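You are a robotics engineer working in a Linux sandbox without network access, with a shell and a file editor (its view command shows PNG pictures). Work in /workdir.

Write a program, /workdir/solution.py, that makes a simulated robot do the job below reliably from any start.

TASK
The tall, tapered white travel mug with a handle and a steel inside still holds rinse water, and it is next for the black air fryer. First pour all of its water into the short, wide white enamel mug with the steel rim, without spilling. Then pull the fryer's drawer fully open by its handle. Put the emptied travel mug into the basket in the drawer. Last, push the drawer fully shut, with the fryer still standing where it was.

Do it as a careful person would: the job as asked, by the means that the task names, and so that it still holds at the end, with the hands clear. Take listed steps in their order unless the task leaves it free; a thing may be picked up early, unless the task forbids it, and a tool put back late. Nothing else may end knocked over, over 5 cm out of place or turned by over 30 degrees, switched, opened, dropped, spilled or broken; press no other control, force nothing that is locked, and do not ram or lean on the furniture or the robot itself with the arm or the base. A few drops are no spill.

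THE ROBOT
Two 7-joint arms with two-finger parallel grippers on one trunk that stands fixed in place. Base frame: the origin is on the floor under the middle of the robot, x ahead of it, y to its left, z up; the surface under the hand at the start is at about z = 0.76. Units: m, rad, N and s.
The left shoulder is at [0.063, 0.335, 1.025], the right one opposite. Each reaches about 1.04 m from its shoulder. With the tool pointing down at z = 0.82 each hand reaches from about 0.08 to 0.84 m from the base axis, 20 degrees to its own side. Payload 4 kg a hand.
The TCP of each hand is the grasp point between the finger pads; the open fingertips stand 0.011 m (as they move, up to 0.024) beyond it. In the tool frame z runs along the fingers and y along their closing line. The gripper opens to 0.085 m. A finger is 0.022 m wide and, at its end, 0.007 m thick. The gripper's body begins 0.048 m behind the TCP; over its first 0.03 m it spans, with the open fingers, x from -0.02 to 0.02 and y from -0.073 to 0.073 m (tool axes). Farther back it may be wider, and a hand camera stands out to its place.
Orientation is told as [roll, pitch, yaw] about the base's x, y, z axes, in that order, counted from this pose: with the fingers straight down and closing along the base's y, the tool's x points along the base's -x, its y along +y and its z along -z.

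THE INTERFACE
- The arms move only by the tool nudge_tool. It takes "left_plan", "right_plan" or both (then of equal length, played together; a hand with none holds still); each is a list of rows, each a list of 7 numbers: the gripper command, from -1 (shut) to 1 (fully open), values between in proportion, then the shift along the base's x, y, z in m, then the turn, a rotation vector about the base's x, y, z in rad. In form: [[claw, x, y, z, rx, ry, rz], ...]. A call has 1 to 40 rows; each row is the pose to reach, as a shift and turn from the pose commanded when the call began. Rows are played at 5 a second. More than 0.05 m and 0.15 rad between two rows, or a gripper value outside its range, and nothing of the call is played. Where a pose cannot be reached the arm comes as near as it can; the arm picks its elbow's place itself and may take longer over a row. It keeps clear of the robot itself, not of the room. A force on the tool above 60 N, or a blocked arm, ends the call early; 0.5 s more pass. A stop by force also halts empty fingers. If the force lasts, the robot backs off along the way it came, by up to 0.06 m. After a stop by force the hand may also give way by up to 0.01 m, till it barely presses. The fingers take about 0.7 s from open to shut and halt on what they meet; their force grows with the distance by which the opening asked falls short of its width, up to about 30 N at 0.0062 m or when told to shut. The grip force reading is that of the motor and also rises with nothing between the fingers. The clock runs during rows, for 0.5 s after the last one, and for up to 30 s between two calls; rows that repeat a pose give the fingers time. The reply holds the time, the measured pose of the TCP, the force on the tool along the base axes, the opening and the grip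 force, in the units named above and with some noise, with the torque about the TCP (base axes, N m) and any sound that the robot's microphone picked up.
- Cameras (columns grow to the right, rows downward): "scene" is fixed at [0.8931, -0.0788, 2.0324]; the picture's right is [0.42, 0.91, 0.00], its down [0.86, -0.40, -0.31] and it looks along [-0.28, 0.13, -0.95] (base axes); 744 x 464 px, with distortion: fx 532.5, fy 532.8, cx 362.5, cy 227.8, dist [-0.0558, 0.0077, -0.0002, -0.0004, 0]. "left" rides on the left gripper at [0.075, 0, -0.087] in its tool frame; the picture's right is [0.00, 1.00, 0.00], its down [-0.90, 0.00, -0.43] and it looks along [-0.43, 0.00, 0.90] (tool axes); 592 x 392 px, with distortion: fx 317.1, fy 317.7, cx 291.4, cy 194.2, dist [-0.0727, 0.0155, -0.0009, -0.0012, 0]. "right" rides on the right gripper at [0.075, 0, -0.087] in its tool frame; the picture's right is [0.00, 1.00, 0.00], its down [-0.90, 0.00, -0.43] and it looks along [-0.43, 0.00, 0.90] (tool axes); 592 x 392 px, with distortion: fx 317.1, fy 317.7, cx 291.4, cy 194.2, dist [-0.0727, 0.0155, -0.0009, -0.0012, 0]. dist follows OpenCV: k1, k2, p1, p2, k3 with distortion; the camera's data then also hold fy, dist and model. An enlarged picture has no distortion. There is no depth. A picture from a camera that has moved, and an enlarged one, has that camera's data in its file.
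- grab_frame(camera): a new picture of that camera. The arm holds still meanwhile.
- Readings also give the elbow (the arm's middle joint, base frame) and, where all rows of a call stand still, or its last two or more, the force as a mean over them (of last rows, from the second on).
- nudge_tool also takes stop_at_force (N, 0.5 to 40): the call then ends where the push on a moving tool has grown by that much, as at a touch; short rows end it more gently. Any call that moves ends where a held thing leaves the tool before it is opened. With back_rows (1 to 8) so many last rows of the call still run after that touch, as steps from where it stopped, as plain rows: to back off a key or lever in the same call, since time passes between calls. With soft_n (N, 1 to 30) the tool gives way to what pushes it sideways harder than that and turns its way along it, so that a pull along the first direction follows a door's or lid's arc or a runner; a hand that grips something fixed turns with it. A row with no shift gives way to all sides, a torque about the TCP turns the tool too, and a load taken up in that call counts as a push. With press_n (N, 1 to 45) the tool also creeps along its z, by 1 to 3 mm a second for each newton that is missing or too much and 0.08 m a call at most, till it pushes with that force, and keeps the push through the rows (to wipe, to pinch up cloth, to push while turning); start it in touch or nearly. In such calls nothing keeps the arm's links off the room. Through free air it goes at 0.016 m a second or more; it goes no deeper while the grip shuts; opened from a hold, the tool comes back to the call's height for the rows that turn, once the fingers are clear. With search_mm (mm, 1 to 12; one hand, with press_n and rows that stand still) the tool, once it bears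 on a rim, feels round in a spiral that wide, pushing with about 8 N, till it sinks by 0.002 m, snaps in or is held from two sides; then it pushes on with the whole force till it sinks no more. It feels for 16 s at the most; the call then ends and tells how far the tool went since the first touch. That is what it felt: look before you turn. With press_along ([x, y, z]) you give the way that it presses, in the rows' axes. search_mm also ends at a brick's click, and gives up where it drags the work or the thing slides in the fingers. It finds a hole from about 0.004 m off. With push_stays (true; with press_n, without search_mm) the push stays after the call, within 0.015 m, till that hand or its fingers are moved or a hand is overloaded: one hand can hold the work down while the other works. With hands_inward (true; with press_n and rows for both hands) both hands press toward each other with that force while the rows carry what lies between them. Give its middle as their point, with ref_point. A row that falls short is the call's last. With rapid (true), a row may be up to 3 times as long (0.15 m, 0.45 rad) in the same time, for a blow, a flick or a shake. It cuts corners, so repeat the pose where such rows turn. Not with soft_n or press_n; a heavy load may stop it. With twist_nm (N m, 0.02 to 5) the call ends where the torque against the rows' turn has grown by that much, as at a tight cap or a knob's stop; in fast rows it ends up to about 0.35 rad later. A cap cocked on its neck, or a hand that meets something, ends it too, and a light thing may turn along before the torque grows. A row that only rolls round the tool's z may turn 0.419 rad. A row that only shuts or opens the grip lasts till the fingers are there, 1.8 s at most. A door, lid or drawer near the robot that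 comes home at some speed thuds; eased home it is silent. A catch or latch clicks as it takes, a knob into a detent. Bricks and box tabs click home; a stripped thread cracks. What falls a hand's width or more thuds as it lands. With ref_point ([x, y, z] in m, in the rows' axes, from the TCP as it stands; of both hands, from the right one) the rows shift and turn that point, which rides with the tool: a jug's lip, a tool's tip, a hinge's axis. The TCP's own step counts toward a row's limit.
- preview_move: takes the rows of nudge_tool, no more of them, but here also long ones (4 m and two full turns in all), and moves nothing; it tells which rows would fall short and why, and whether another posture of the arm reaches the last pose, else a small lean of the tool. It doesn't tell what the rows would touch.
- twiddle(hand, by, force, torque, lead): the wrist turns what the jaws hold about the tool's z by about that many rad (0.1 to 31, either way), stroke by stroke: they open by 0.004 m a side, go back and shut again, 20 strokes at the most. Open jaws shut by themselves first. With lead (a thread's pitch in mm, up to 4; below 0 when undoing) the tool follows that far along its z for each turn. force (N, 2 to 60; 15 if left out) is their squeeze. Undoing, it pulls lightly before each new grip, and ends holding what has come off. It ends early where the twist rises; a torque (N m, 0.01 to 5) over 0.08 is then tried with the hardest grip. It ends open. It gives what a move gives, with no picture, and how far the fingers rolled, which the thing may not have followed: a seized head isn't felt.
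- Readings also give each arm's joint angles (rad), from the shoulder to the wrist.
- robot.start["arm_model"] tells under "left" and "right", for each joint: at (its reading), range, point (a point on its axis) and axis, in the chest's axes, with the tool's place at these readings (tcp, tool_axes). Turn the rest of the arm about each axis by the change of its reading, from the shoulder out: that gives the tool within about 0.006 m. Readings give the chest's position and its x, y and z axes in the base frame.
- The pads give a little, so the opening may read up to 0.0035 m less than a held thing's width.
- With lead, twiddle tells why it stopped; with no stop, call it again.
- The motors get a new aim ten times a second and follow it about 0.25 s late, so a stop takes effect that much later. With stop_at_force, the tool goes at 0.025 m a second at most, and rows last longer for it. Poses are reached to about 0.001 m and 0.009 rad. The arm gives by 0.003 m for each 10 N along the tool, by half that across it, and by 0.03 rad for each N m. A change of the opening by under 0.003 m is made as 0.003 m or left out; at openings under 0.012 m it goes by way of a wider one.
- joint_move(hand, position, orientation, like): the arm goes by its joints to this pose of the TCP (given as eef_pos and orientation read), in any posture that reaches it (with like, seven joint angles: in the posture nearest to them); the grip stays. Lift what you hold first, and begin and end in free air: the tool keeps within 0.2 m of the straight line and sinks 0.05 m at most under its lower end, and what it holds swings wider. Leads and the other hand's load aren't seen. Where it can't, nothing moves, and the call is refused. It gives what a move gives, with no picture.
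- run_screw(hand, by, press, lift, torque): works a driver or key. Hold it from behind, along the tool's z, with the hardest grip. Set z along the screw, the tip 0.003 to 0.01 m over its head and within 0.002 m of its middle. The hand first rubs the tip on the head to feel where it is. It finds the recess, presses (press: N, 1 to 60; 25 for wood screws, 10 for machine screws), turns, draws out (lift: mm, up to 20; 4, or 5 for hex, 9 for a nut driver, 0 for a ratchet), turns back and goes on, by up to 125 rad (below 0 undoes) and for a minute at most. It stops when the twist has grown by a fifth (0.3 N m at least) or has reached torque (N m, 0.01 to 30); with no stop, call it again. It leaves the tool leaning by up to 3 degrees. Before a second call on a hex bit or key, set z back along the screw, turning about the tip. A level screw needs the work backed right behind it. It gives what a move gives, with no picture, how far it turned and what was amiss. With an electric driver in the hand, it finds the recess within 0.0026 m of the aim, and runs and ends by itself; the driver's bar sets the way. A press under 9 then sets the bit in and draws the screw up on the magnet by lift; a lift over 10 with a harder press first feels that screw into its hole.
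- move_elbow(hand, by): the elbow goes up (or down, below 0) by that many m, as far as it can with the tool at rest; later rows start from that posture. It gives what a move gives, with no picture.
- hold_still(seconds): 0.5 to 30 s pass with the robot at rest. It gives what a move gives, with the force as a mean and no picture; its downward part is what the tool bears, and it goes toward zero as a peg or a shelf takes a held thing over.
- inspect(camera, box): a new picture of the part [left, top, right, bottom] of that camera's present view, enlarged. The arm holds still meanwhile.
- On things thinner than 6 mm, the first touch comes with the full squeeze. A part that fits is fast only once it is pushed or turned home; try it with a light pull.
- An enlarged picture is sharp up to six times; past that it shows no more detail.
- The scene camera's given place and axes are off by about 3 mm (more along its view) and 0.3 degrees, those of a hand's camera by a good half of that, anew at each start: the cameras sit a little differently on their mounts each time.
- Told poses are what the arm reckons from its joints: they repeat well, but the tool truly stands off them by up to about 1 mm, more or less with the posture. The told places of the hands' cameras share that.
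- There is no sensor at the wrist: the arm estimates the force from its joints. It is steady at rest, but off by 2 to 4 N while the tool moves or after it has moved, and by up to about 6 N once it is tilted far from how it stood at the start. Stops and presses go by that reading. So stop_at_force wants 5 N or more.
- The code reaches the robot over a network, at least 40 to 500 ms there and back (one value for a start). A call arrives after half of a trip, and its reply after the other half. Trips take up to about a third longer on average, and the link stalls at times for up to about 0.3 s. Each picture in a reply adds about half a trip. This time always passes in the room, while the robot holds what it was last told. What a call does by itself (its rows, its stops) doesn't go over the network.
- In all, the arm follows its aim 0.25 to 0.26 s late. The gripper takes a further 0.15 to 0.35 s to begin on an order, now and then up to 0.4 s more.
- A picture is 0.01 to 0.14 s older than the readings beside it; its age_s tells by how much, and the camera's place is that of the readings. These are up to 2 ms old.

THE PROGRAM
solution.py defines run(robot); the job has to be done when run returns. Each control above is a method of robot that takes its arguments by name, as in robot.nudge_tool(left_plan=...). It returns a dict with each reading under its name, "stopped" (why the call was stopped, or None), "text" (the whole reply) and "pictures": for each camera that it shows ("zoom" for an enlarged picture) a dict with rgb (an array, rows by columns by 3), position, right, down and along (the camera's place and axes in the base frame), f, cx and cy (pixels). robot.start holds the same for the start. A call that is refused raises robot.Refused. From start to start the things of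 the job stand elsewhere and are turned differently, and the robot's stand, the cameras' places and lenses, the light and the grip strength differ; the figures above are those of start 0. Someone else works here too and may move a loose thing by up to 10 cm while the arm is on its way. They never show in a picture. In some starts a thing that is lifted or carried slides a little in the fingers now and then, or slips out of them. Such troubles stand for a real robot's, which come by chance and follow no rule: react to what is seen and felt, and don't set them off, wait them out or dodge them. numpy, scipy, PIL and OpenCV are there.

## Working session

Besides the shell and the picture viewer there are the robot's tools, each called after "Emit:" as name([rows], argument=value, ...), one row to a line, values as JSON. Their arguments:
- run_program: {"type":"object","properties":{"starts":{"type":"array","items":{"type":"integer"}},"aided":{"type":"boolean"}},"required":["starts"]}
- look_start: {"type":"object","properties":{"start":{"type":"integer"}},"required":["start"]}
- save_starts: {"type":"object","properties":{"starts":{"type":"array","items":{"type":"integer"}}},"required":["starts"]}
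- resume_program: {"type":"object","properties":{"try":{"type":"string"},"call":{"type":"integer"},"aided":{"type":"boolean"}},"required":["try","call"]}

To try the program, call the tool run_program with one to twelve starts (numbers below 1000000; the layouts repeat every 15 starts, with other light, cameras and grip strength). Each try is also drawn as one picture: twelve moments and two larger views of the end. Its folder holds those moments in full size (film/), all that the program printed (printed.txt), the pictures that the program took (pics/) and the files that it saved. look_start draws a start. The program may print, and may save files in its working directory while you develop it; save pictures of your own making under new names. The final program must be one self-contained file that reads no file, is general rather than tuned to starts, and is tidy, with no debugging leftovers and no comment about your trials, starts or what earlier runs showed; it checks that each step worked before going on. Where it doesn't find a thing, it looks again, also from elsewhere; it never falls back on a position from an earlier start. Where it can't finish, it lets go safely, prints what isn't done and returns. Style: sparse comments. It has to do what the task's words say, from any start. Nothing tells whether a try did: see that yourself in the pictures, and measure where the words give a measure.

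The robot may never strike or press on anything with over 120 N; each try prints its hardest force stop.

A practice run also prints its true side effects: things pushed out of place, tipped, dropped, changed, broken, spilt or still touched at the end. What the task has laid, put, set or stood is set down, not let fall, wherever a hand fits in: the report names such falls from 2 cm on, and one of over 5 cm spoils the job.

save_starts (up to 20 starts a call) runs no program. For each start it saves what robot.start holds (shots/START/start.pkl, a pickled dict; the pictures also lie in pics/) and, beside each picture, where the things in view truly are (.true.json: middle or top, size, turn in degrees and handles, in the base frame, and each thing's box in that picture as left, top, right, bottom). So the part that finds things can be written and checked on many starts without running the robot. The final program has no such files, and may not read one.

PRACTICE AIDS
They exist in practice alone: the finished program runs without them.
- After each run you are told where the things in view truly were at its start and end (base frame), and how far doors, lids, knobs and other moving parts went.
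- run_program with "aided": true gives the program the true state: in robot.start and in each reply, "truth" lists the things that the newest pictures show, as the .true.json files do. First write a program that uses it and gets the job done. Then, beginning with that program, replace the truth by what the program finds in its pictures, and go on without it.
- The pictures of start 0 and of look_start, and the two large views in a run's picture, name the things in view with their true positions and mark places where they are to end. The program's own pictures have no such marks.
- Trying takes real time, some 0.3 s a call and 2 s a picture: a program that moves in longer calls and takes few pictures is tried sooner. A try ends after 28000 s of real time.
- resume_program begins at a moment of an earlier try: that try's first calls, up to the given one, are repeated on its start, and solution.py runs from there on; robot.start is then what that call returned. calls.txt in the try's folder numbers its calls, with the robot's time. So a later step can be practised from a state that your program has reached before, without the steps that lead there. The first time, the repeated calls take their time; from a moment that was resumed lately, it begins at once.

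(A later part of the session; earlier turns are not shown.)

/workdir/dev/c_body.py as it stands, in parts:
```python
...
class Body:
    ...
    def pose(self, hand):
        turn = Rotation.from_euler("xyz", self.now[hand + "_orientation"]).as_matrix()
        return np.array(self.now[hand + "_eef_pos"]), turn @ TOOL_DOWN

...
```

View /workdir/runs/011_start0/film.png

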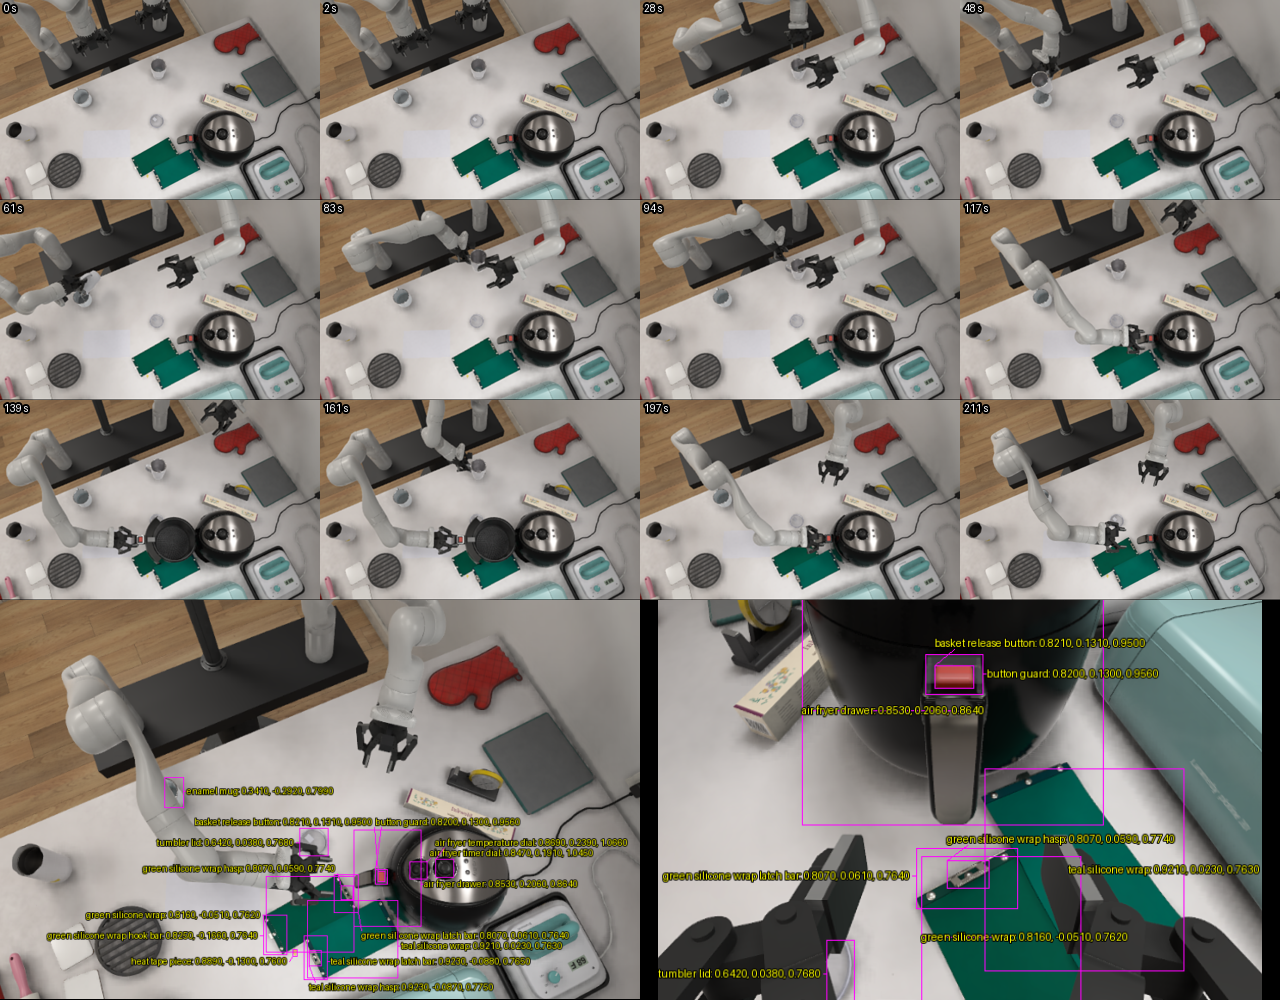

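Emit:
run_program(starts=[1,2,3,4,5,6,7,8,9,10,11,12], aided=true)

```text
start 1: the program ran to its end; ended at 207 s after 112 calls; force stops 0; side effects: none; picture: runs/012_start1/film.png
truly, at the start (base frame, m): travel mug middle [0.319, 0.067, 0.822], turned -139.0 degrees; enamel mug middle [0.411, -0.096, 0.799], turned -7.0 degrees; air fryer drawer middle [0.803, 0.156, 0.864], slid to 0.0 (shut 0.0, open 0.235)
truly, at the end (base frame, m): travel mug middle [0.84, 0.224, 0.87], turned 155.0 degrees; enamel mug middle [0.411, -0.096, 0.799], turned -7.0 degrees; air fryer drawer middle [0.803, 0.156, 0.864], slid to 0.0 (shut 0.0, open 0.235); button guard middle [0.77, 0.08, 0.956], slid to 0.0 (shut 0.0, open 0.022); basket release button middle [0.771, 0.081, 0.95], slid to -0.0 (shut 0.0, open 0.005); green silicone wrap hasp middle [0.757, 0.009, 0.774], turned to 128.0 degrees (shut 0.0, open -80.0); air fryer timer dial middle [0.797, 0.141, 1.045], turned to 0.0 degrees (shut 0.0, open 300.0); green silicone wrap latch bar middle [0.757, 0.011, 0.764], turned 95.0 degrees; green silicone wrap middle [0.766, -0.101, 0.762], its own corners [[0.83, -0.201, 0.766], [0.814, 0.008, 0.766], [0.702, -0.001, 0.766], [0.719, -0.21, 0.766]], 100% lying open; tumbler lid middle [0.592, -0.012, 0.768], turned -70.0 degrees; teal silicone wrap middle [0.871, -0.027, 0.763], its own corners [[0.809, 0.076, 0.766], [0.813, -0.132, 0.768], [0.932, -0.129, 0.766], [0.928, 0.078, 0.766]], 100% lying open; air fryer temperature dial middle [0.819, 0.189, 1.066], turned to 0.0 degrees (shut 0.0, open 240.0); teal silicone wrap hasp middle [0.873, -0.137, 0.775], turned to 124.0 degrees (shut 0.0, open -80.0); green silicone wrap hook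 bar middle [0.775, -0.216, 0.764], turned 95.0 degrees; teal silicone wrap latch bar middle [0.873, -0.138, 0.765], turned -89.0 degrees; heat tape piece middle [0.839, -0.18, 0.76], turned -42.0 degrees
truly, parts that move: air fryer drawer slides from 0 (shut) to 235 (open) mm: 0 at the start, 0 to 235 on the way, 0 at the end; button guard slides from 0 (shut) to 22 (open) mm: 0 at the start, 0 to 0 on the way, 0 at the end; basket release button slides from 0 (shut) to 5 (open) mm: -0 at the start, -0 to -0 on the way, -0 at the end; green silicone wrap hasp turns from 0 (shut) to -80 (open) degrees: 128 at the start, 128 to 128 on the way, 128 at the end; tape drum turns from 0 (shut) to 360 (open) degrees: -0 at the start, -0 to -0 on the way, -0 at the end; air fryer timer dial turns from 0 (shut) to 300 (open) degrees: 0 at the start, 0 to 0 on the way, 0 at the end; air fryer temperature dial turns from 0 (shut) to 240 (open) degrees: 0 at the start, 0 to 0 on the way, 0 at the end; teal silicone wrap hasp turns from 0 (shut) to -80 (open) degrees: 124 at the start, 124 to 124 on the way, 124 at the end

start 2: the program ran to its end; ended at 207 s after 112 calls; force stops 0; side effects: none; picture: runs/012_start2/film.png
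truly, at the start (base frame, m): travel mug middle [0.292, 0.152, 0.822], turned 53.0 degrees; enamel mug middle [0.315, -0.137, 0.799], turned 66.0 degrees; air fryer drawer middle [0.803, 0.106, 0.864], slid to 0.0 (shut 0.0, open 0.235)
truly, at the end (base frame, m): travel mug middle [0.842, 0.173, 0.87], turned 152.0 degrees; enamel mug middle [0.315, -0.137, 0.799], turned 66.0 degrees; air fryer drawer middle [0.803, 0.106, 0.864], slid to 0.0001 (shut 0.0, open 0.235); button guard middle [0.77, 0.03, 0.956], slid to 0.0 (shut 0.0, open 0.022); basket release button middle [0.771, 0.031, 0.95], slid to -0.0 (shut 0.0, open 0.005); green silicone wrap hasp middle [0.757, -0.041, 0.774], turned to 128.0 degrees (shut 0.0, open -80.0); air fryer timer dial middle [0.797, 0.091, 1.045], turned to 0.0 degrees (shut 0.0, open 300.0); green silicone wrap latch bar middle [0.757, -0.039, 0.764], turned 95.0 degrees; green silicone wrap middle [0.766, -0.151, 0.762], its own corners [[0.83, -0.251, 0.766], [0.814, -0.042, 0.766], [0.702, -0.051, 0.766], [0.718, -0.26, 0.766]], 100% lying open; tumbler lid middle [0.592, -0.062, 0.768], turned -70.0 degrees; teal silicone wrap middle [0.871, -0.077, 0.763], its own corners [[0.809, 0.026, 0.766], [0.813, -0.182, 0.768], [0.932, -0.179, 0.766], [0.928, 0.028, 0.766]], 100% lying open; teal silicone wrap hasp middle [0.873, -0.187, 0.775], turned to 124.0 degrees (shut 0.0, open -80.0); air fryer temperature dial middle [0.819, 0.139, 1.066], turned to 0.0 degrees (shut 0.0, open 240.0); green silicone wrap hook bar middle [0.775, -0.266, 0.764], turned 95.0 degrees; teal silicone wrap latch bar middle [0.873, -0.188, 0.765], turned -89.0 degrees; heat tape piece middle [0.839, -0.23, 0.76], turned -42.0 degrees
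truly, parts that move: air fryer drawer slides from 0 (shut) to 235 (open) mm: 0 at the start, 0 to 235 on the way, 0.1 at the end; tape drum turns from 0 (shut) to 360 (open) degrees: -0 at the start, -0 to -0 on the way, -0 at the end; button guard slides from 0 (shut) to 22 (open) mm: 0 at the start, 0 to 0 on the way, 0 at the end; basket release button slides from 0 (shut) to 5 (open) mm: -0 at the start, -0 to -0 on the way, -0 at the end; green silicone wrap hasp turns from 0 (shut) to -80 (open) degrees: 128 at the start, 128 to 128 on the way, 128 at the end; air fryer timer dial turns from 0 (shut) to 300 (open) degrees: 0 at the start, 0 to 0 on the way, 0 at the end; air fryer temperature dial turns from 0 (shut) to 240 (open) degrees: 0 at the start, 0 to 0 on the way, 0 at the end; teal silicone wrap hasp turns from 0 (shut) to -80 (open) degrees: 124 at the start, 124 to 124 on the way, 124 at the end

start 3: the program ran to its end; ended at 40 s after 25 calls; force stops 0; side effects: spilled 39 ml or g; spilled 45 ml, which were soaked up; something was spilt; picture: runs/012_start3/film.png
truly, at the start (base frame, m): travel mug middle [0.469, 0.184, 0.822], turned -92.0 degrees; enamel mug middle [0.243, -0.128, 0.799], turned 101.0 degrees; air fryer drawer middle [0.803, 0.156, 0.864], slid to 0.0 (shut 0.0, open 0.235)
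truly, at the end (base frame, m): travel mug middle [0.632, 0.236, 0.792], turned 66.0 degrees; enamel mug middle [0.243, -0.128, 0.799], turned 101.0 degrees; air fryer drawer middle [0.803, 0.156, 0.864], slid to 0.0 (shut 0.0, open 0.235); tumbler lid middle [0.592, -0.012, 0.768], turned -70.0 degrees; button guard middle [0.77, 0.08, 0.956], slid to 0.0 (shut 0.0, open 0.022); basket release button middle [0.771, 0.081, 0.95], slid to -0.0 (shut 0.0, open 0.005); air fryer timer dial middle [0.797, 0.142, 1.045], turned to 0.0 degrees (shut 0.0, open 300.0); green silicone wrap hasp middle [0.757, 0.009, 0.774], turned to 128.0 degrees (shut 0.0, open -80.0); green silicone wrap latch bar middle [0.757, 0.011, 0.764], turned 95.0 degrees; air fryer temperature dial middle [0.819, 0.189, 1.066], turned to 0.0 degrees (shut 0.0, open 240.0); air fryer middle [0.836, 0.23, 0.912], turned -113.0 degrees; transfer sheet box middle [0.704, 0.392, 0.783], turned 43.0 degrees; tape drum middle [0.647, 0.5, 0.825], turned to -0.0 degrees (shut 0.0, open 360.0); tape dispenser middle [0.634, 0.488, 0.801], turned 43.0 degrees; green silicone wrap middle [0.766, -0.101, 0.762], its own corners [[0.83, -0.201, 0.766], [0.814, 0.008, 0.766], [0.702, -0.001, 0.766], [0.718, -0.21, 0.766]], 100% lying open; narrow heat tape roll middle [0.645, 0.502, 0.824], turned 43.0 degrees
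truly, parts that move: air fryer drawer slides from 0 (shut) to 235 (open) mm: 0 at the start, 0 to 0 on the way, 0 at the end; button guard slides from 0 (shut) to 22 (open) mm: 0 at the start, 0 to 0 on the way, 0 at the end; basket release button slides from 0 (shut) to 5 (open) mm: -0 at the start, -0 to -0 on the way, -0 at the end; air fryer timer dial turns from 0 (shut) to 300 (open) degrees: 0 at the start, 0 to 0 on the way, 0 at the end; air fryer temperature dial turns from 0 (shut) to 240 (open) degrees: 0 at the start, 0 to 0 on the way, 0 at the end; green silicone wrap hasp turns from 0 (shut) to -80 (open) degrees: 128 at the start, 128 to 128 on the way, 128 at the end; tape drum turns from 0 (shut) to 360 (open) degrees: -0 at the start, -0 to -0 on the way, -0 at the end
FAILED lift2

start 4: the program ran to its end; ended at 160 s after 112 calls; force stops 0; side effects: none; picture: runs/012_start4/film.png
truly, at the start (base frame, m): travel mug middle [0.344, 0.013, 0.822], turned 84.0 degrees; enamel mug middle [0.367, -0.15, 0.799], turned -167.0 degrees; air fryer drawer middle [0.853, 0.156, 0.864], slid to 0.0 (shut 0.0, open 0.235)
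truly, at the end (base frame, m): travel mug middle [0.891, 0.223, 0.87], turned 157.0 degrees; enamel mug middle [0.367, -0.15, 0.799], turned -167.0 degrees; air fryer drawer middle [0.853, 0.156, 0.864], slid to 0.0 (shut 0.0, open 0.235); button guard middle [0.82, 0.08, 0.956], slid to 0.0 (shut 0.0, open 0.022); basket release button middle [0.821, 0.081, 0.95], slid to -0.0 (shut 0.0, open 0.005); green silicone wrap hasp middle [0.807, 0.009, 0.774], turned to 128.0 degrees (shut 0.0, open -80.0); air fryer timer dial middle [0.847, 0.142, 1.045], turned to 0.0 degrees (shut 0.0, open 300.0); green silicone wrap latch bar middle [0.807, 0.011, 0.764], turned 95.0 degrees; green silicone wrap middle [0.816, -0.101, 0.762], its own corners [[0.88, -0.201, 0.766], [0.864, 0.008, 0.766], [0.752, -0.001, 0.766], [0.769, -0.21, 0.766]], 100% lying open; tumbler lid middle [0.642, -0.012, 0.768], turned -70.0 degrees; teal silicone wrap middle [0.921, -0.027, 0.763], its own corners [[0.859, 0.076, 0.766], [0.863, -0.132, 0.768], [0.982, -0.129, 0.766], [0.978, 0.078, 0.766]], 100% lying open; teal silicone wrap hasp middle [0.923, -0.137, 0.775], turned to 124.0 degrees (shut 0.0, open -80.0); air fryer temperature dial middle [0.869, 0.189, 1.066], turned to 0.0 degrees (shut 0.0, open 240.0); green silicone wrap hook bar middle [0.825, -0.216, 0.764], turned 95.0 degrees; teal silicone wrap latch bar middle [0.923, -0.138, 0.765], turned -89.0 degrees; teal silicone wrap hook bar middle [0.918, 0.088, 0.764], turned -89.0 degrees
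truly, parts that move: air fryer drawer slides from 0 (shut) to 235 (open) mm: 0 at the start, 0 to 235 on the way, 0 at the end; button guard slides from 0 (shut) to 22 (open) mm: 0 at the start, 0 to 0 on the way, 0 at the end; basket release button slides from 0 (shut) to 5 (open) mm: -0 at the start, -0 to -0 on the way, -0 at the end; air fryer timer dial turns from 0 (shut) to 300 (open) degrees: 0 at the start, 0 to 0 on the way, 0 at the end; air fryer temperature dial turns from 0 (shut) to 240 (open) degrees: 0 at the start, 0 to 0 on the way, 0 at the end; green silicone wrap hasp turns from 0 (shut) to -80 (open) degrees: 128 at the start, 128 to 128 on the way, 128 at the end; teal silicone wrap hasp turns from 0 (shut) to -80 (open) degrees: 124 at the start, 124 to 124 on the way, 124 at the end; basket catch slides from 0 (shut) to 12 (open) mm: -0 at the start, -0 to -0 on the way, -0 at the end

start 5: the program ran to its end; ended at 130 s after 92 calls; force stops 0; side effects: fryer drawer is still touched; picture: runs/012_start5/film.png
truly, at the start (base frame, m): travel mug middle [0.321, 0.002, 0.822], turned -85.0 degrees; enamel mug middle [0.415, -0.366, 0.799], turned -95.0 degrees; air fryer drawer middle [0.803, 0.156, 0.864], slid to 0.0 (shut 0.0, open 0.235)
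truly, at the end (base frame, m): travel mug middle [0.436, -0.183, 0.821], turned 92.0 degrees; enamel mug middle [0.415, -0.366, 0.799], turned -95.0 degrees; air fryer drawer middle [0.709, -0.059, 0.864], slid to 0.235 (shut 0.0, open 0.235); air fryer basket top [0.74, 0.012, 0.807], turned -114.0 degrees; basket release button middle [0.676, -0.134, 0.95], slid to -0.0 (shut 0.0, open 0.005); button guard middle [0.676, -0.136, 0.956], slid to 0.0 (shut 0.0, open 0.022); basket catch middle [0.696, -0.089, 0.941], slid to -0.0 (shut 0.0, open 0.012); green silicone wrap hook bar middle [0.775, -0.216, 0.764], turned 95.0 degrees; green silicone wrap middle [0.766, -0.101, 0.762], its own corners [[0.83, -0.201, 0.766], [0.814, 0.008, 0.766], [0.702, -0.001, 0.766], [0.719, -0.21, 0.766]], 100% lying open; fryer basket middle [0.74, 0.012, 0.866], turned -114.0 degrees; butcher paper sheet middle [0.59, -0.316, 0.76], its own corners [[0.572, -0.167, 0.76], [0.47, -0.407, 0.761], [0.608, -0.465, 0.761], [0.71, -0.226, 0.76]], 100% lying open; tumbler lid middle [0.592, -0.012, 0.768], turned -70.0 degrees; heat tape piece middle [0.839, -0.18, 0.76], turned -42.0 degrees; teal silicone wrap hasp middle [0.873, -0.137, 0.775], turned to 124.0 degrees (shut 0.0, open -80.0); teal silicone wrap latch bar middle [0.873, -0.138, 0.765], turned -89.0 degrees; teal silicone wrap middle [0.871, -0.027, 0.763], its own corners [[0.809, 0.076, 0.766], [0.813, -0.132, 0.768], [0.932, -0.129, 0.766], [0.928, 0.078, 0.766]], 100% lying open
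truly, parts that move: air fryer drawer slides from 0 (shut) to 235 (open) mm: 0 at the start, 0 to 235 on the way, 235 at the end; air fryer timer dial turns from 0 (shut) to 300 (open) degrees: 0 at the start, 0 to 0 on the way, 0 at the end; button guard slides from 0 (shut) to 22 (open) mm: 0 at the start, 0 to 0 on the way, 0 at the end; basket release button slides from 0 (shut) to 5 (open) mm: -0 at the start, -0 to -0 on the way, -0 at the end; air fryer temperature dial turns from 0 (shut) to 240 (open) degrees: 0 at the start, 0 to 0 on the way, 0 at the end; green silicone wrap hasp turns from 0 (shut) to -80 (open) degrees: 128 at the start, 128 to 128 on the way, 128 at the end; teal silicone wrap hasp turns from 0 (shut) to -80 (open) degrees: 124 at the start, 124 to 124 on the way, 124 at the end; basket catch slides from 0 (shut) to 12 (open) mm: -0 at the start, -0 to -0 on the way, -0 at the end
FAILED to basket

start 6: the program ran to its end; ended at 5 s after 18 calls; force stops 0; side effects: none; picture: runs/012_start6/film.png
truly, at the start (base frame, m): travel mug middle [0.472, 0.116, 0.822], turned 129.0 degrees; enamel mug middle [0.294, -0.285, 0.799], turned 9.0 degrees; air fryer drawer middle [0.853, 0.206, 0.864], slid to 0.0 (shut 0.0, open 0.235)
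truly, at the end (base frame, m): travel mug middle [0.472, 0.116, 0.822], turned 129.0 degrees; enamel mug middle [0.294, -0.285, 0.799], turned 9.0 degrees; air fryer drawer middle [0.853, 0.206, 0.864], slid to 0.0 (shut 0.0, open 0.235)
truly, parts that move: air fryer drawer slides from 0 (shut) to 235 (open) mm: 0 at the start, 0 to 0 on the way, 0 at the end
FAILED no view

start 7: the program ran to its end; ended at 103 s after 78 calls; force stops 0; side effects: fryer drawer is still touched; picture: runs/012_start7/film.png
truly, at the start (base frame, m): travel mug middle [0.349, -0.1, 0.822], turned -63.0 degrees; enamel mug middle [0.287, -0.355, 0.799], turned -162.0 degrees; air fryer drawer middle [0.803, 0.206, 0.864], slid to 0.0 (shut 0.0, open 0.235)
truly, at the end (base frame, m): travel mug middle [0.348, -0.092, 0.822], turned -64.0 degrees; enamel mug middle [0.287, -0.355, 0.799], turned -162.0 degrees; air fryer drawer middle [0.71, -0.01, 0.864], slid to 0.235 (shut 0.0, open 0.235); air fryer basket top [0.741, 0.062, 0.807], turned -113.0 degrees; basket release button middle [0.677, -0.085, 0.95], slid to -0.0 (shut 0.0, open 0.005); button guard middle [0.677, -0.086, 0.956], slid to 0.0 (shut 0.0, open 0.022); basket catch middle [0.697, -0.039, 0.941], slid to -0.0 (shut 0.0, open 0.012); green silicone wrap hook bar middle [0.775, -0.166, 0.764], turned 95.0 degrees; green silicone wrap middle [0.766, -0.051, 0.762], its own corners [[0.83, -0.151, 0.766], [0.814, 0.058, 0.766], [0.702, 0.049, 0.766], [0.719, -0.16, 0.766]], 100% lying open; fryer basket middle [0.741, 0.062, 0.866], turned -113.0 degrees; butcher paper sheet middle [0.59, -0.266, 0.76], its own corners [[0.572, -0.117, 0.76], [0.47, -0.357, 0.761], [0.608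, -0.415, 0.761], [0.71, -0.176, 0.76]], 100% lying open; tumbler lid middle [0.592, 0.038, 0.768], turned -70.0 degrees; heat tape piece middle [0.839, -0.13, 0.76], turned -42.0 degrees; teal silicone wrap hasp middle [0.873, -0.087, 0.775], turned to 124.0 degrees (shut 0.0, open -80.0); teal silicone wrap latch bar middle [0.873, -0.088, 0.765], turned -89.0 degrees; teal silicone wrap middle [0.871, 0.023, 0.763], its own corners [[0.809, 0.126, 0.766], [0.813, -0.082, 0.768], [0.932, -0.079, 0.766], [0.928, 0.128, 0.766]], 100% lying open
truly, parts that move: air fryer drawer slides from 0 (shut) to 235 (open) mm: 0 at the start, 0 to 235 on the way, 235 at the end; button guard slides from 0 (shut) to 22 (open) mm: 0 at the start, 0 to 0 on the way, 0 at the end; basket release button slides from 0 (shut) to 5 (open) mm: -0 at the start, -0 to -0 on the way, -0 at the end; air fryer timer dial turns from 0 (shut) to 300 (open) degrees: 0 at the start, 0 to 0 on the way, 0 at the end; green silicone wrap hasp turns from 0 (shut) to -80 (open) degrees: 128 at the start, 128 to 128 on the way, 128 at the end; air fryer temperature dial turns from 0 (shut) to 240 (open) degrees: 0 at the start, 0 to 0 on the way, 0 at the end; teal silicone wrap hasp turns from 0 (shut) to -80 (open) degrees: 124 at the start, 124 to 124 on the way, 124 at the end; basket catch slides from 0 (shut) to 12 (open) mm: -0 at the start, -0 to -0 on the way, -0 at the end
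FAILED the arm has no room for the motion

start 8: the program ran to its end; ended at 27 s after 25 calls; force stops 0; side effects: spilled 81 ml or g; something was spilt; picture: runs/012_start8/film.png
truly, at the start (base frame, m): travel mug middle [0.423, 0.128, 0.822], turned 28.0 degrees; enamel mug middle [0.269, -0.244, 0.799], turned 153.0 degrees; air fryer drawer middle [0.803, 0.156, 0.864], slid to 0.0 (shut 0.0, open 0.235)
truly, at the end (base frame, m): travel mug middle [0.426, 0.213, 0.808], turned -23.0 degrees; enamel mug middle [0.269, -0.244, 0.799], turned 153.0 degrees; air fryer drawer middle [0.803, 0.156, 0.864], slid to 0.0 (shut 0.0, open 0.235); tumbler lid middle [0.592, -0.012, 0.768], turned -70.0 degrees; button guard middle [0.77, 0.08, 0.956], slid to 0.0 (shut 0.0, open 0.022); basket release button middle [0.771, 0.081, 0.95], slid to -0.0 (shut 0.0, open 0.005); air fryer timer dial middle [0.797, 0.142, 1.045], turned to 0.0 degrees (shut 0.0, open 300.0); green silicone wrap hasp middle [0.757, 0.009, 0.774], turned to 128.0 degrees (shut 0.0, open -80.0); tumbler transfer paper middle [0.366, -0.701, 0.836], its own corners [[0.38, -0.733, 0.76], [0.402, -0.7, 0.763], [0.405, -0.706, 0.913], [0.379, -0.733, 0.909]], 3% lying open; green silicone wrap latch bar middle [0.757, 0.011, 0.764], turned 95.0 degrees; transfer sheet box middle [0.704, 0.391, 0.783], turned 43.0 degrees; air fryer temperature dial middle [0.819, 0.189, 1.066], turned to 0.0 degrees (shut 0.0, open 240.0); steel tumbler middle [0.361, -0.698, 0.826], turned -82.0 degrees; air fryer middle [0.836, 0.23, 0.912], turned -113.0 degrees; tape dispenser middle [0.634, 0.488, 0.801], turned 43.0 degrees; tape drum middle [0.647, 0.5, 0.825], turned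 to -0.0 degrees (shut 0.0, open 360.0)
truly, parts that move: air fryer drawer slides from 0 (shut) to 235 (open) mm: 0 at the start, 0 to 0 on the way, 0 at the end; button guard slides from 0 (shut) to 22 (open) mm: 0 at the start, 0 to 0 on the way, 0 at the end; basket release button slides from 0 (shut) to 5 (open) mm: -0 at the start, -0 to -0 on the way, -0 at the end; air fryer timer dial turns from 0 (shut) to 300 (open) degrees: 0 at the start, 0 to 0 on the way, 0 at the end; air fryer temperature dial turns from 0 (shut) to 240 (open) degrees: 0 at the start, 0 to 0 on the way, 0 at the end; green silicone wrap hasp turns from 0 (shut) to -80 (open) degrees: 128 at the start, 128 to 128 on the way, 128 at the end; tape drum turns from 0 (shut) to 360 (open) degrees: -0 at the start, -0 to -0 on the way, -0 at the end
FAILED lift2

start 9: the program ran to its end; ended at 191 s after 123 calls; force stops 0; side effects: none; picture: runs/012_start9/film.png
truly, at the start (base frame, m): travel mug middle [0.566, 0.102, 0.822], turned 150.0 degrees; enamel mug middle [0.331, -0.185, 0.799], turned -133.0 degrees; air fryer drawer middle [0.803, 0.106, 0.864], slid to 0.0 (shut 0.0, open 0.235)
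truly, at the end (base frame, m): travel mug middle [0.841, 0.174, 0.87], turned 152.0 degrees; enamel mug middle [0.331, -0.185, 0.799], turned -133.0 degrees; air fryer drawer middle [0.803, 0.106, 0.864], slid to 0.0 (shut 0.0, open 0.235); button guard middle [0.77, 0.03, 0.956], slid to 0.0 (shut 0.0, open 0.022); basket release button middle [0.771, 0.031, 0.95], slid to -0.0 (shut 0.0, open 0.005); green silicone wrap hasp middle [0.757, -0.041, 0.774], turned to 128.0 degrees (shut 0.0, open -80.0); green silicone wrap latch bar middle [0.757, -0.039, 0.764], turned 95.0 degrees; air fryer timer dial middle [0.797, 0.092, 1.045], turned to 0.0 degrees (shut 0.0, open 300.0); green silicone wrap middle [0.766, -0.151, 0.762], its own corners [[0.83, -0.251, 0.766], [0.814, -0.042, 0.766], [0.702, -0.051, 0.766], [0.718, -0.26, 0.766]], 100% lying open; tumbler lid middle [0.592, -0.062, 0.768], turned -70.0 degrees; teal silicone wrap middle [0.871, -0.077, 0.763], its own corners [[0.809, 0.026, 0.766], [0.813, -0.182, 0.768], [0.932, -0.179, 0.766], [0.928, 0.028, 0.766]], 100% lying open; teal silicone wrap hasp middle [0.873, -0.187, 0.775], turned to 124.0 degrees (shut 0.0, open -80.0); air fryer temperature dial middle [0.819, 0.139, 1.066], turned to 0.0 degrees (shut 0.0, open 240.0); green silicone wrap hook bar middle [0.775, -0.266, 0.764], turned 95.0 degrees; teal silicone wrap latch bar middle [0.873, -0.188, 0.765], turned -89.0 degrees; heat tape piece middle [0.839, -0.23, 0.76], turned -42.0 degrees
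truly, parts that move: air fryer drawer slides from 0 (shut) to 235 (open) mm: 0 at the start, 0 to 235 on the way, 0 at the end; button guard slides from 0 (shut) to 22 (open) mm: 0 at the start, 0 to 0 on the way, 0 at the end; basket release button slides from 0 (shut) to 5 (open) mm: -0 at the start, -0 to -0 on the way, -0 at the end; air fryer timer dial turns from 0 (shut) to 300 (open) degrees: 0 at the start, 0 to 0 on the way, 0 at the end; air fryer temperature dial turns from 0 (shut) to 240 (open) degrees: 0 at the start, 0 to 0 on the way, 0 at the end; green silicone wrap hasp turns from 0 (shut) to -80 (open) degrees: 128 at the start, 128 to 128 on the way, 128 at the end; tape drum turns from 0 (shut) to 360 (open) degrees: -0 at the start, -0 to -0 on the way, -0 at the end; teal silicone wrap hasp turns from 0 (shut) to -80 (open) degrees: 124 at the start, 124 to 124 on the way, 124 at the end
MOVED LATE
MOVED

start 10: the program ran to its end; ended at 156 s after 112 calls; force stops 0; side effects: spilled 90 ml or g; something was spilt; picture: runs/012_start10/film.png
truly, at the start (base frame, m): travel mug middle [0.519, 0.166, 0.822], turned -63.0 degrees; enamel mug middle [0.272, -0.133, 0.799], turned 170.0 degrees; air fryer drawer middle [0.803, 0.156, 0.864], slid to 0.0 (shut 0.0, open 0.235)
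truly, at the end (base frame, m): travel mug middle [0.842, 0.222, 0.87], turned 155.0 degrees; enamel mug middle [0.272, -0.133, 0.799], turned 170.0 degrees; air fryer drawer middle [0.803, 0.156, 0.864], slid to 0.0 (shut 0.0, open 0.235); button guard middle [0.77, 0.08, 0.956], slid to 0.0 (shut 0.0, open 0.022); basket release button middle [0.77, 0.081, 0.95], slid to -0.0 (shut 0.0, open 0.005); green silicone wrap hasp middle [0.757, 0.009, 0.774], turned to 128.0 degrees (shut 0.0, open -80.0); air fryer timer dial middle [0.797, 0.141, 1.045], turned to 0.0 degrees (shut 0.0, open 300.0); green silicone wrap latch bar middle [0.757, 0.011, 0.764], turned 95.0 degrees; green silicone wrap middle [0.766, -0.101, 0.762], its own corners [[0.83, -0.201, 0.766], [0.814, 0.008, 0.766], [0.702, -0.001, 0.766], [0.719, -0.21, 0.766]], 100% lying open; tumbler lid middle [0.592, -0.012, 0.768], turned -70.0 degrees; teal silicone wrap middle [0.871, -0.027, 0.763], its own corners [[0.809, 0.076, 0.766], [0.813, -0.132, 0.768], [0.932, -0.129, 0.766], [0.928, 0.078, 0.766]], 100% lying open; teal silicone wrap hasp middle [0.873, -0.137, 0.775], turned to 124.0 degrees (shut 0.0, open -80.0); air fryer temperature dial middle [0.819, 0.189, 1.066], turned to 0.0 degrees (shut 0.0, open 240.0); green silicone wrap hook bar middle [0.775, -0.216, 0.764], turned 95.0 degrees; teal silicone wrap latch bar middle [0.873, -0.138, 0.765], turned -89.0 degrees; heat tape piece middle [0.839, -0.18, 0.76], turned -42.0 degrees
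truly, parts that move: air fryer drawer slides from 0 (shut) to 235 (open) mm: 0 at the start, 0 to 235 on the way, 0 at the end; air fryer timer dial turns from 0 (shut) to 300 (open) degrees: 0 at the start, 0 to 0 on the way, 0 at the end; air fryer temperature dial turns from 0 (shut) to 240 (open) degrees: 0 at the start, 0 to 0 on the way, 0 at the end; button guard slides from 0 (shut) to 22 (open) mm: 0 at the start, 0 to 0 on the way, 0 at the end; basket release button slides from 0 (shut) to 5 (open) mm: -0 at the start, -0 to -0 on the way, -0 at the end; green silicone wrap hasp turns from 0 (shut) to -80 (open) degrees: 128 at the start, 128 to 128 on the way, 128 at the end; tape drum turns from 0 (shut) to 360 (open) degrees: -0 at the start, -0 to -0 on the way, -0 at the end; teal silicone wrap hasp turns from 0 (shut) to -80 (open) degrees: 124 at the start, 124 to 124 on the way, 124 at the end

start 11: the program ran to its end; ended at 192 s after 112 calls; force stops 0; side effects: none; picture: runs/012_start11/film.png
truly, at the start (base frame, m): travel mug middle [0.305, 0.22, 0.822], turned 53.0 degrees; enamel mug middle [0.316, -0.043, 0.799], turned 69.0 degrees; air fryer drawer middle [0.853, 0.156, 0.864], slid to 0.0 (shut 0.0, open 0.235)
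truly, at the end (base frame, m): travel mug middle [0.89, 0.225, 0.87], turned 158.0 degrees; enamel mug middle [0.316, -0.043, 0.799], turned 69.0 degrees; air fryer drawer middle [0.853, 0.156, 0.864], slid to 0.0 (shut 0.0, open 0.235); button guard middle [0.82, 0.079, 0.956], slid to 0.0 (shut 0.0, open 0.022); basket release button middle [0.821, 0.081, 0.95], slid to -0.0 (shut 0.0, open 0.005); green silicone wrap hasp middle [0.807, 0.009, 0.774], turned to 128.0 degrees (shut 0.0, open -80.0); air fryer timer dial middle [0.847, 0.141, 1.045], turned to 0.0 degrees (shut 0.0, open 300.0); green silicone wrap latch bar middle [0.807, 0.011, 0.764], turned 95.0 degrees; green silicone wrap middle [0.816, -0.101, 0.762], its own corners [[0.88, -0.201, 0.766], [0.864, 0.008, 0.766], [0.752, -0.001, 0.766], [0.769, -0.21, 0.766]], 100% lying open; tumbler lid middle [0.642, -0.012, 0.768], turned -70.0 degrees; teal silicone wrap middle [0.921, -0.027, 0.763], its own corners [[0.859, 0.076, 0.766], [0.863, -0.132, 0.768], [0.982, -0.129, 0.766], [0.978, 0.078, 0.766]], 100% lying open; teal silicone wrap hasp middle [0.923, -0.137, 0.775], turned to 124.0 degrees (shut 0.0, open -80.0); air fryer temperature dial middle [0.869, 0.189, 1.066], turned to 0.0 degrees (shut 0.0, open 240.0); green silicone wrap hook bar middle [0.825, -0.216, 0.764], turned 95.0 degrees; teal silicone wrap latch bar middle [0.923, -0.138, 0.765], turned -89.0 degrees; teal silicone wrap hook bar middle [0.918, 0.088, 0.764], turned -89.0 degrees
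truly, parts that move: air fryer drawer slides from 0 (shut) to 235 (open) mm: 0 at the start, 0 to 235 on the way, 0 at the end; tape drum turns from 0 (shut) to 360 (open) degrees: -0 at the start, -0 to -0 on the way, -0 at the end; button guard slides from 0 (shut) to 22 (open) mm: 0 at the start, 0 to 0 on the way, 0 at the end; basket release button slides from 0 (shut) to 5 (open) mm: -0 at the start, -0 to -0 on the way, -0 at the end; green silicone wrap hasp turns from 0 (shut) to -80 (open) degrees: 128 at the start, 128 to 128 on the way, 128 at the end; table light switch turns from -7 (shut) to 7 (open) degrees: 7 at the start, 7 to 7 on the way, 7 at the end; air fryer timer dial turns from 0 (shut) to 300 (open) degrees: 0 at the start, 0 to 0 on the way, 0 at the end; air fryer temperature dial turns from 0 (shut) to 240 (open) degrees: 0 at the start, 0 to 0 on the way, 0 at the end

start 12: the program ran to its end; ended at 42 s after 31 calls; force stops 0; side effects: spilled 34 ml or g; spilled 29 ml, which were soaked up; something was spilt; picture: runs/012_start12/film.png
truly, at the start (base frame, m): travel mug middle [0.404, -0.025, 0.822], turned 110.0 degrees; enamel mug middle [0.403, -0.224, 0.799], turned 160.0 degrees; air fryer drawer middle [0.803, 0.206, 0.864], slid to 0.0 (shut 0.0, open 0.235)
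truly, at the end (base frame, m): travel mug middle [0.502, -0.038, 0.792], turned 115.0 degrees; enamel mug middle [0.405, -0.235, 0.799], turned 156.0 degrees; air fryer drawer middle [0.803, 0.206, 0.864], slid to 0.0 (shut 0.0, open 0.235); air fryer timer dial middle [0.797, 0.192, 1.045], turned to 0.0 degrees (shut 0.0, open 300.0); air fryer temperature dial middle [0.819, 0.239, 1.066], turned to 0.0 degrees (shut 0.0, open 240.0); tumbler lid middle [0.592, 0.038, 0.768], turned -70.0 degrees; butcher paper sheet middle [0.59, -0.266, 0.76], its own corners [[0.572, -0.117, 0.76], [0.47, -0.357, 0.761], [0.608, -0.415, 0.761], [0.71, -0.176, 0.76]], 100% lying open; button guard middle [0.77, 0.13, 0.956], slid to 0.0 (shut 0.0, open 0.022); basket release button middle [0.771, 0.131, 0.95], slid to -0.0 (shut 0.0, open 0.005); green silicone wrap middle [0.766, -0.051, 0.762], its own corners [[0.83, -0.151, 0.766], [0.814, 0.058, 0.766], [0.702, 0.049, 0.766], [0.719, -0.16, 0.766]], 100% lying open; green silicone wrap hook bar middle [0.775, -0.166, 0.764], turned 95.0 degrees; air fryer middle [0.836, 0.28, 0.912], turned -113.0 degrees; green silicone wrap hasp middle [0.757, 0.059, 0.774], turned to 128.0 degrees (shut 0.0, open -80.0); green silicone wrap latch bar middle [0.757, 0.061, 0.764], turned 95.0 degrees
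truly, parts that move: air fryer drawer slides from 0 (shut) to 235 (open) mm: 0 at the start, 0 to 0 on the way, 0 at the end; air fryer timer dial turns from 0 (shut) to 300 (open) degrees: 0 at the start, 0 to 0 on the way, 0 at the end; air fryer temperature dial turns from 0 (shut) to 240 (open) degrees: 0 at the start, 0 to 0 on the way, 0 at the end; button guard slides from 0 (shut) to 22 (open) mm: 0 at the start, 0 to 0 on the way, 0 at the end; basket release button slides from 0 (shut) to 5 (open) mm: -0 at the start, -0 to -0 on the way, -0 at the end; green silicone wrap hasp turns from 0 (shut) to -80 (open) degrees: 128 at the start, 128 to 128 on the way, 128 at the end
FAILED carry
```

```bash
cd /workdir; cat > dev/lg.sh <<'E'
#!/bin/bash
# lg.sh run from to
sed -n "$2,$3p" runs/$1/log.txt | sed -e "s/, ('drawer.*//" -e "s/, ('cup.*//" -e 's/; the commanded pose.*//' | cut -c1-${4:-230}
E
chmod +x dev/lg.sh; for s in 3 8 12; do echo == $s; dev/lg.sh 012_start$s 5 5; dev/lg.sh 012_start$s 13 24; done
```

```text
== 3
right {'lean': 45, 'swivel': 0, 'spin': 60, 'lip': -20, 'drift': 0} 0.67
  # 17 29.2 nudge right [0.4674, 0.1368, 0.8572] F [1.7, -1.4, 0.4] w 0.0552 0.0  
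  # 18 31.2 nudge right [0.4674, 0.1366, 0.8573] F [1.2, -2.0, 1.1] w 0.0159 33.8  
TRUE 19 right [('mug', [0.469, 0.184, 0.822], -92.0, 0)
  # 20 33.9 nudge right [0.4675, 0.1368, 0.8764] F [1.4, -2.0, -3.3] w 0.0159 34.0  
TRUE 21 right [('mug', [0.47, 0.185, 0.841], -92.0, 0)
  # 22 37.2 nudge right [0.4679, 0.1366, 0.9578] F [1.1, -1.4, -1.0] w 0.0 24.4 stopped in row 7 (right hand): the held thing left the tool
FAILED lift2
TRUE 23 left [('mug', [0.601, 0.178, 0.811], 64.0, 82)
TRUE 24 right [('mug', [0.632, 0.236, 0.792], 66.0, 83)
TRUE 25 scene [('mug', [0.632, 0.236, 0.792], 66.0, 83)
== 8
left {'lean': 35, 'swivel': 20, 'spin': 0, 'lip': -40, 'drift': -40} 0.56
  # 17 19.8 nudge left [0.4627, 0.1493, 0.8581] F [-0.8, 0.3, 0.0] w 0.0551 0.0  
  # 18 21.9 nudge left [0.463, 0.1492, 0.8582] F [0.0, 0.9, 0.3] w 0.016 34.7  
TRUE 19 left [('mug', [0.423, 0.128, 0.822], 28.0, 0)
  # 20 23.8 nudge left [0.4629, 0.1492, 0.8783] F [-0.8, -0.5, -3.0] w 0.016 34.5  
TRUE 21 left [('mug', [0.423, 0.128, 0.842], 28.0, 0)
  # 22 26.0 nudge left [0.4627, 0.1494, 0.9453] F [0.5, 0.3, 0.0] w 0.0 24.8 stopped in row 6 (left hand): the held thing left the tool
FAILED lift2
TRUE 23 left [('mug', [0.48, 0.186, 0.806], 12.0, 59)
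TRUE 24 right [('mug', [0.453, 0.209, 0.801], -22.0, 81)
TRUE 25 scene [('mug', [0.426, 0.213, 0.808], -23.0, 82)
== 12
right {'lean': 25, 'swivel': 0, 'spin': -20, 'lip': 0, 'drift': 0} 1.0
  # 17 32.0 nudge right [0.3892, 0.0153, 0.8614] F [0.3, -0.6, 0.0] w 0.0552 0.1  
  # 18 33.6 nudge right [0.3892, 0.0154, 0.8609] F [0.2, 0.2, -1.0] w 0.016 26.5  
TRUE 19 right [('mug', [0.404, -0.026, 0.822], 110.0, 0)
  # 20 35.5 nudge right [0.3895, 0.0157, 0.8818] F [0.2, -0.6, -5.9] w 0.016 26.6  
TRUE 21 right [('mug', [0.404, -0.025, 0.843], 110.0, 0)
  # 22 37.8 nudge right [0.3897, 0.0161, 0.962] F [-1.3, 0.0, -6.1] w 0.016 26.5  
TRUE 23 right [('mug', [0.404, -0.023, 0.919], 110.0, 4)
  # 24 39.5 nudge right [0.4021, -0.0493, 0.958] F [0.3, -0.7, -5.0] w 0.016 26.4  
  # 25 40.8 nudge right [0.4168, -0.1148, 0.9551] F [-0.1, -2.1, -0.8] w 0.0 22.2 stopped in row 3 (right hand): the held thing left the tool
TRUE 26 right [('mug', [0.507, -0.056, 0.813], 122.0, 98)
TRUE 28 left [('mug', [0.524, -0.069, 0.805], 114.0, 86)
FAILED carry
```

```bash
cd /workdir; echo == 10;  dev/lg.sh 012_start10 5 5; dev/lg.sh 012_start10 13 40; echo == 5; tail -22 runs/012_start5/log.txt | sed -e "s/, ('cup.*//" -e 's/; the commanded pose.*//'| cut -c1-220; echo == 6; cut -c1-200 runs/012_start6/log.txt | sed -n 5,9p; echo == 9;  sed -n 5,25p runs/012_start9/log.txt | cut -c1-130
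```

```text
== 10
right {'lean': 45, 'swivel': 0, 'spin': 0, 'lip': 0, 'drift': 0} 0.94
  # 17 18.8 nudge right [0.5403, 0.1241, 0.8571] F [0.1, 1.0, 0.2] w 0.0552 0.0  
  # 18 20.2 nudge right [0.5404, 0.1239, 0.8566] F [-0.8, 0.9, 0.5] w 0.0161 21.2  
TRUE 19 right [('mug', [0.519, 0.167, 0.822], -62.0, 0)
  # 20 21.9 nudge right [0.5403, 0.1244, 0.8766] F [-0.9, 0.6, -5.1] w 0.0161 21.1  
TRUE 21 right [('mug', [0.519, 0.166, 0.84], -63.0, 2)
  # 22 23.9 nudge right [0.54, 0.1231, 0.9564] F [-0.8, 1.7, -4.2] w 0.0161 21.0  
TRUE 23 right [('mug', [0.52, 0.165, 0.919], -63.0, 3)
  # 24 26.4 nudge right [0.4405, -0.058, 0.9533] F [0.1, 1.9, -3.5] w 0.0161 21.2  
  # 25 28.8 nudge right [0.3396, -0.2411, 0.9505] F [-0.3, 3.1, -3.4] w 0.0161 21.1  
TRUE 26 right [('mug', [0.319, -0.199, 0.913], -63.0, 3)
TRUE 28 left [('mug', [0.319, -0.199, 0.913], -63.0, 3)
  # 29 32.0 nudge right [0.3372, -0.2354, 0.9484] F [0.8, -0.2, -3.2] w 0.0161 20.6  
TRUE 30 right [('mug', [0.346, -0.251, 0.889], -63.0, 70)
TRUE 32 left [('mug', [0.346, -0.252, 0.889], -63.0, 70)
TRUE 34 scene [('mug', [0.346, -0.252, 0.889], -63.0, 70)
  # 35 37.6 nudge right [0.3171, -0.1945, 0.9598] F [1.2, -0.4, -0.7] w 0.0161 20.9  
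TRUE 36 right [('mug', [0.34, -0.238, 0.922], 117.0, 106)
  # 37 42.2 nudge right [0.29, -0.1434, 0.9687] F [0.1, 0.1, -1.9] w 0.0161 20.7  
TRUE 38 right [('mug', [0.317, -0.198, 0.957], 117.0, 133)
  # 39 45.9 hold_ right [0.2899, -0.1434, 0.9688] F [0.2, 0.2, -1.9] w 0.0161 21.0  
  # 40 50.7 nudge right [0.3404, -0.2412, 0.95] F [1.8, 0.8, -2.4] w 0.0161 19.8  
TRUE 41 right [('mug', [0.328, -0.217, 0.894], -63.0, 27)
TRUE 43 left [('mug', [0.328, -0.217, 0.894], -63.0, 27)
set down (np.float64(0.9077619153861918), np.float64(-0.6981317007977318))
  # 44 55.7 nudge right [0.4963, 0.12, 0.9558] F [-2.1, 0.0, -3.5] w 0.0161 20.1  
TRUE 45 right [('mug', [0.502, 0.144, 0.899], -103.0, 30)
  # 46 57.3 nudge right [0.4973, 0.1204, 0.8904] F [-5.5, -4.4, 29.0] w 0.0161 20.5  
  # 47 58.8 nudge right [0.4968, 0.1188, 0.8786] F [-1.5, 0.1, -2.4] w 0.0161 21.1 stopped in row 4 (right hand): the force on the tool changed by as much as was asked
== 5
  # 72 100.5 nudge right [0.6666, -0.1606, 0.9005] F [8.1, -0.2, 0.1] w 0.0352 20.7  
  # 73 105.3 nudge right [0.6621, -0.1676, 0.9008] F [3.1, -1.4, 1.1] w 0.0352 20.5 stopped in row 21 (right hand): the force on the tool changed by as much as was asked
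travel 0.23579284371734874
TRUE 75 scene [('mug', [0.321, 0.004, 0.822], -85.0, 0)
load {'lean': 25, 'swivel': -20, 'spin': -140, 'aim': -45} 0.63
  # 76 106.9 nudge left [0.4613, 0.1748, 1.1533] F [-1.3, -1.3, -1.3] w 0.0552 0.0  
  # 77 118.0 joint left [0.3249, -0.0392, 0.9912] F [1.1, 0.7, 1.4] w 0.0552 0.0  
TRUE 79 left [('mug', [0.321, 0.004, 0.822], -85.0, 0)
  # 80 119.2 nudge left [0.3251, -0.0524, 0.9186] F [0.6, 0.1, 2.3] w 0.0552 0.0  
TRUE 81 left [('mug', [0.321, 0.004, 0.822], -85.0, 0)
  # 82 122.3 nudge left [0.3253, -0.0385, 0.8613] F [1.3, 1.1, 0.2] w 0.0552 0.1  
  # 83 123.8 nudge left [0.3253, -0.0389, 0.8618] F [0.8, 0.8, 0.2] w 0.016 21.0  
TRUE 84 left [('mug', [0.321, 0.005, 0.822], -85.0, 0)
  # 85 125.5 nudge left [0.3257, -0.0391, 0.8816] F [0.3, 0.4, -1.1] w 0.016 20.8  
TRUE 86 left [('mug', [0.322, 0.005, 0.842], -85.0, 0)
  # 87 127.5 nudge left [0.3258, -0.039, 0.9615] F [0.7, -0.2, -0.5] w 0.016 20.8  
TRUE 88 left [('mug', [0.322, 0.005, 0.921], -85.0, 0)
  # 89 129.8 nudge left [0.4516, -0.0259, 1.0743] F [0.9, -1.0, 2.4] w 0.0 16.6 stopped in row 9 (left hand): the held thing left the tool
FAILED to basket
TRUE 90 left [('mug', [0.386, -0.133, 0.831], 80.0, 133)
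TRUE 91 right [('mug', [0.396, -0.154, 0.828], 86.0, 137)
TRUE 92 scene [('mug', [0.418, -0.175, 0.828], 92.0, 124)
== 6
right {'lean': 25, 'swivel': 0, 'spin': -60, 'lip': 20, 'drift': 0} 0.6
  # 8 joint_move REFUSED it found no way there; nothing moved
  # 9 joint_move REFUSED it found no way there; nothing moved
  # 10 joint_move REFUSED it found no way there; nothing moved
  # 11 joint_move REFUSED it found no way there; nothing moved
== 9
right {'lean': 25, 'swivel': -20, 'spin': -20, 'lip': 0, 'drift': 0} 1.0
  # 8 11.5 joint left [0.2611, 0.2776, 1.1227] F [4.1, 2.6, -4.6] w 0.0852 0.0  
TRUE 10 left [('mug', [0.566, 0.102, 0.822], 150.0, 0), ('cup', [0.331, -0.185, 0.799], -133.0), ('drawer', 0.0, [0.756, -0.002, 0
  # 11 13.3 nudge right [0.3417, -0.1583, 1.2481] F [0.1, 0.1, 0.4] w 0.0552 0.0  
  # 12 26.4 joint right [0.528, 0.1237, 0.9917] F [-0.6, -1.5, 0.3] w 0.0552 0.1  
TRUE 14 right [('mug', [0.566, 0.102, 0.822], 150.0, 0), ('cup', [0.331, -0.185, 0.799], -133.0), ('drawer', 0.0, [0.756, -0.002, 
  # 15 27.7 nudge right [0.5179, 0.1301, 0.9182] F [-0.5, -0.5, -0.5] w 0.0552 0.1  
TRUE 16 right [('mug', [0.566, 0.102, 0.822], 150.0, 0), ('cup', [0.331, -0.185, 0.799], -133.0), ('drawer', 0.0, [0.756, -0.002, 
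  # 17 30.9 nudge right [0.5281, 0.1235, 0.8609] F [-0.7, -0.9, 0.3] w 0.0552 0.1  
  # 18 32.5 nudge right [0.5277, 0.1238, 0.8612] F [-1.4, -1.2, 0.5] w 0.016 25.7  
TRUE 19 right [('mug', [0.566, 0.102, 0.822], 150.0, 0), ('cup', [0.331, -0.185, 0.799], -133.0), ('drawer', 0.0, [0.756, -0.002, 
  # 20 34.3 nudge right [0.5285, 0.124, 0.8814] F [-1.1, -1.5, -2.6] w 0.016 26.1  
TRUE 21 right [('mug', [0.566, 0.102, 0.842], 150.0, 0), ('cup', [0.331, -0.185, 0.799], -133.0), ('drawer', 0.0, [0.756, -0.002, 
  # 22 36.5 nudge right [0.5274, 0.124, 0.9612] F [-0.7, -0.9, -5.2] w 0.016 25.9  
TRUE 23 right [('mug', [0.566, 0.102, 0.922], 150.0, 0), ('cup', [0.331, -0.185, 0.799], -133.0), ('drawer', 0.0, [0.756, -0.002, 
  # 24 38.9 nudge right [0.3976, 0.0181, 0.9582] F [-1.0, -0.5, -1.6] w 0.016 25.6  
  # 25 40.9 nudge right [0.2674, -0.0869, 0.9557] F [0.7, -0.2, -1.9] w 0.016 25.9  
TRUE 26 right [('mug', [0.297, -0.122, 0.916], 130.0, 0), ('cup', [0.331, -0.185, 0.799], -133.0), ('drawer', 0.0, [0.756, -0.002,
TRUE 28 left [('mug', [0.297, -0.121, 0.916], 130.0, 0), ('cup', [0.331, -0.185, 0.799], -133.0), ('drawer', 0.0, [0.756, -0.002, 
  # 29 44.4 nudge right [0.2729, -0.0928, 0.9508] F [-0.7, 0.6, -3.3] w 0.016 25.5  
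TRUE 30 right [('mug', [0.28, -0.102, 0.892], 130.0, 38), ('cup', [0.331, -0.185, 0.799], -133.0), ('drawer', 0.0, [0.756, -0.002,
```

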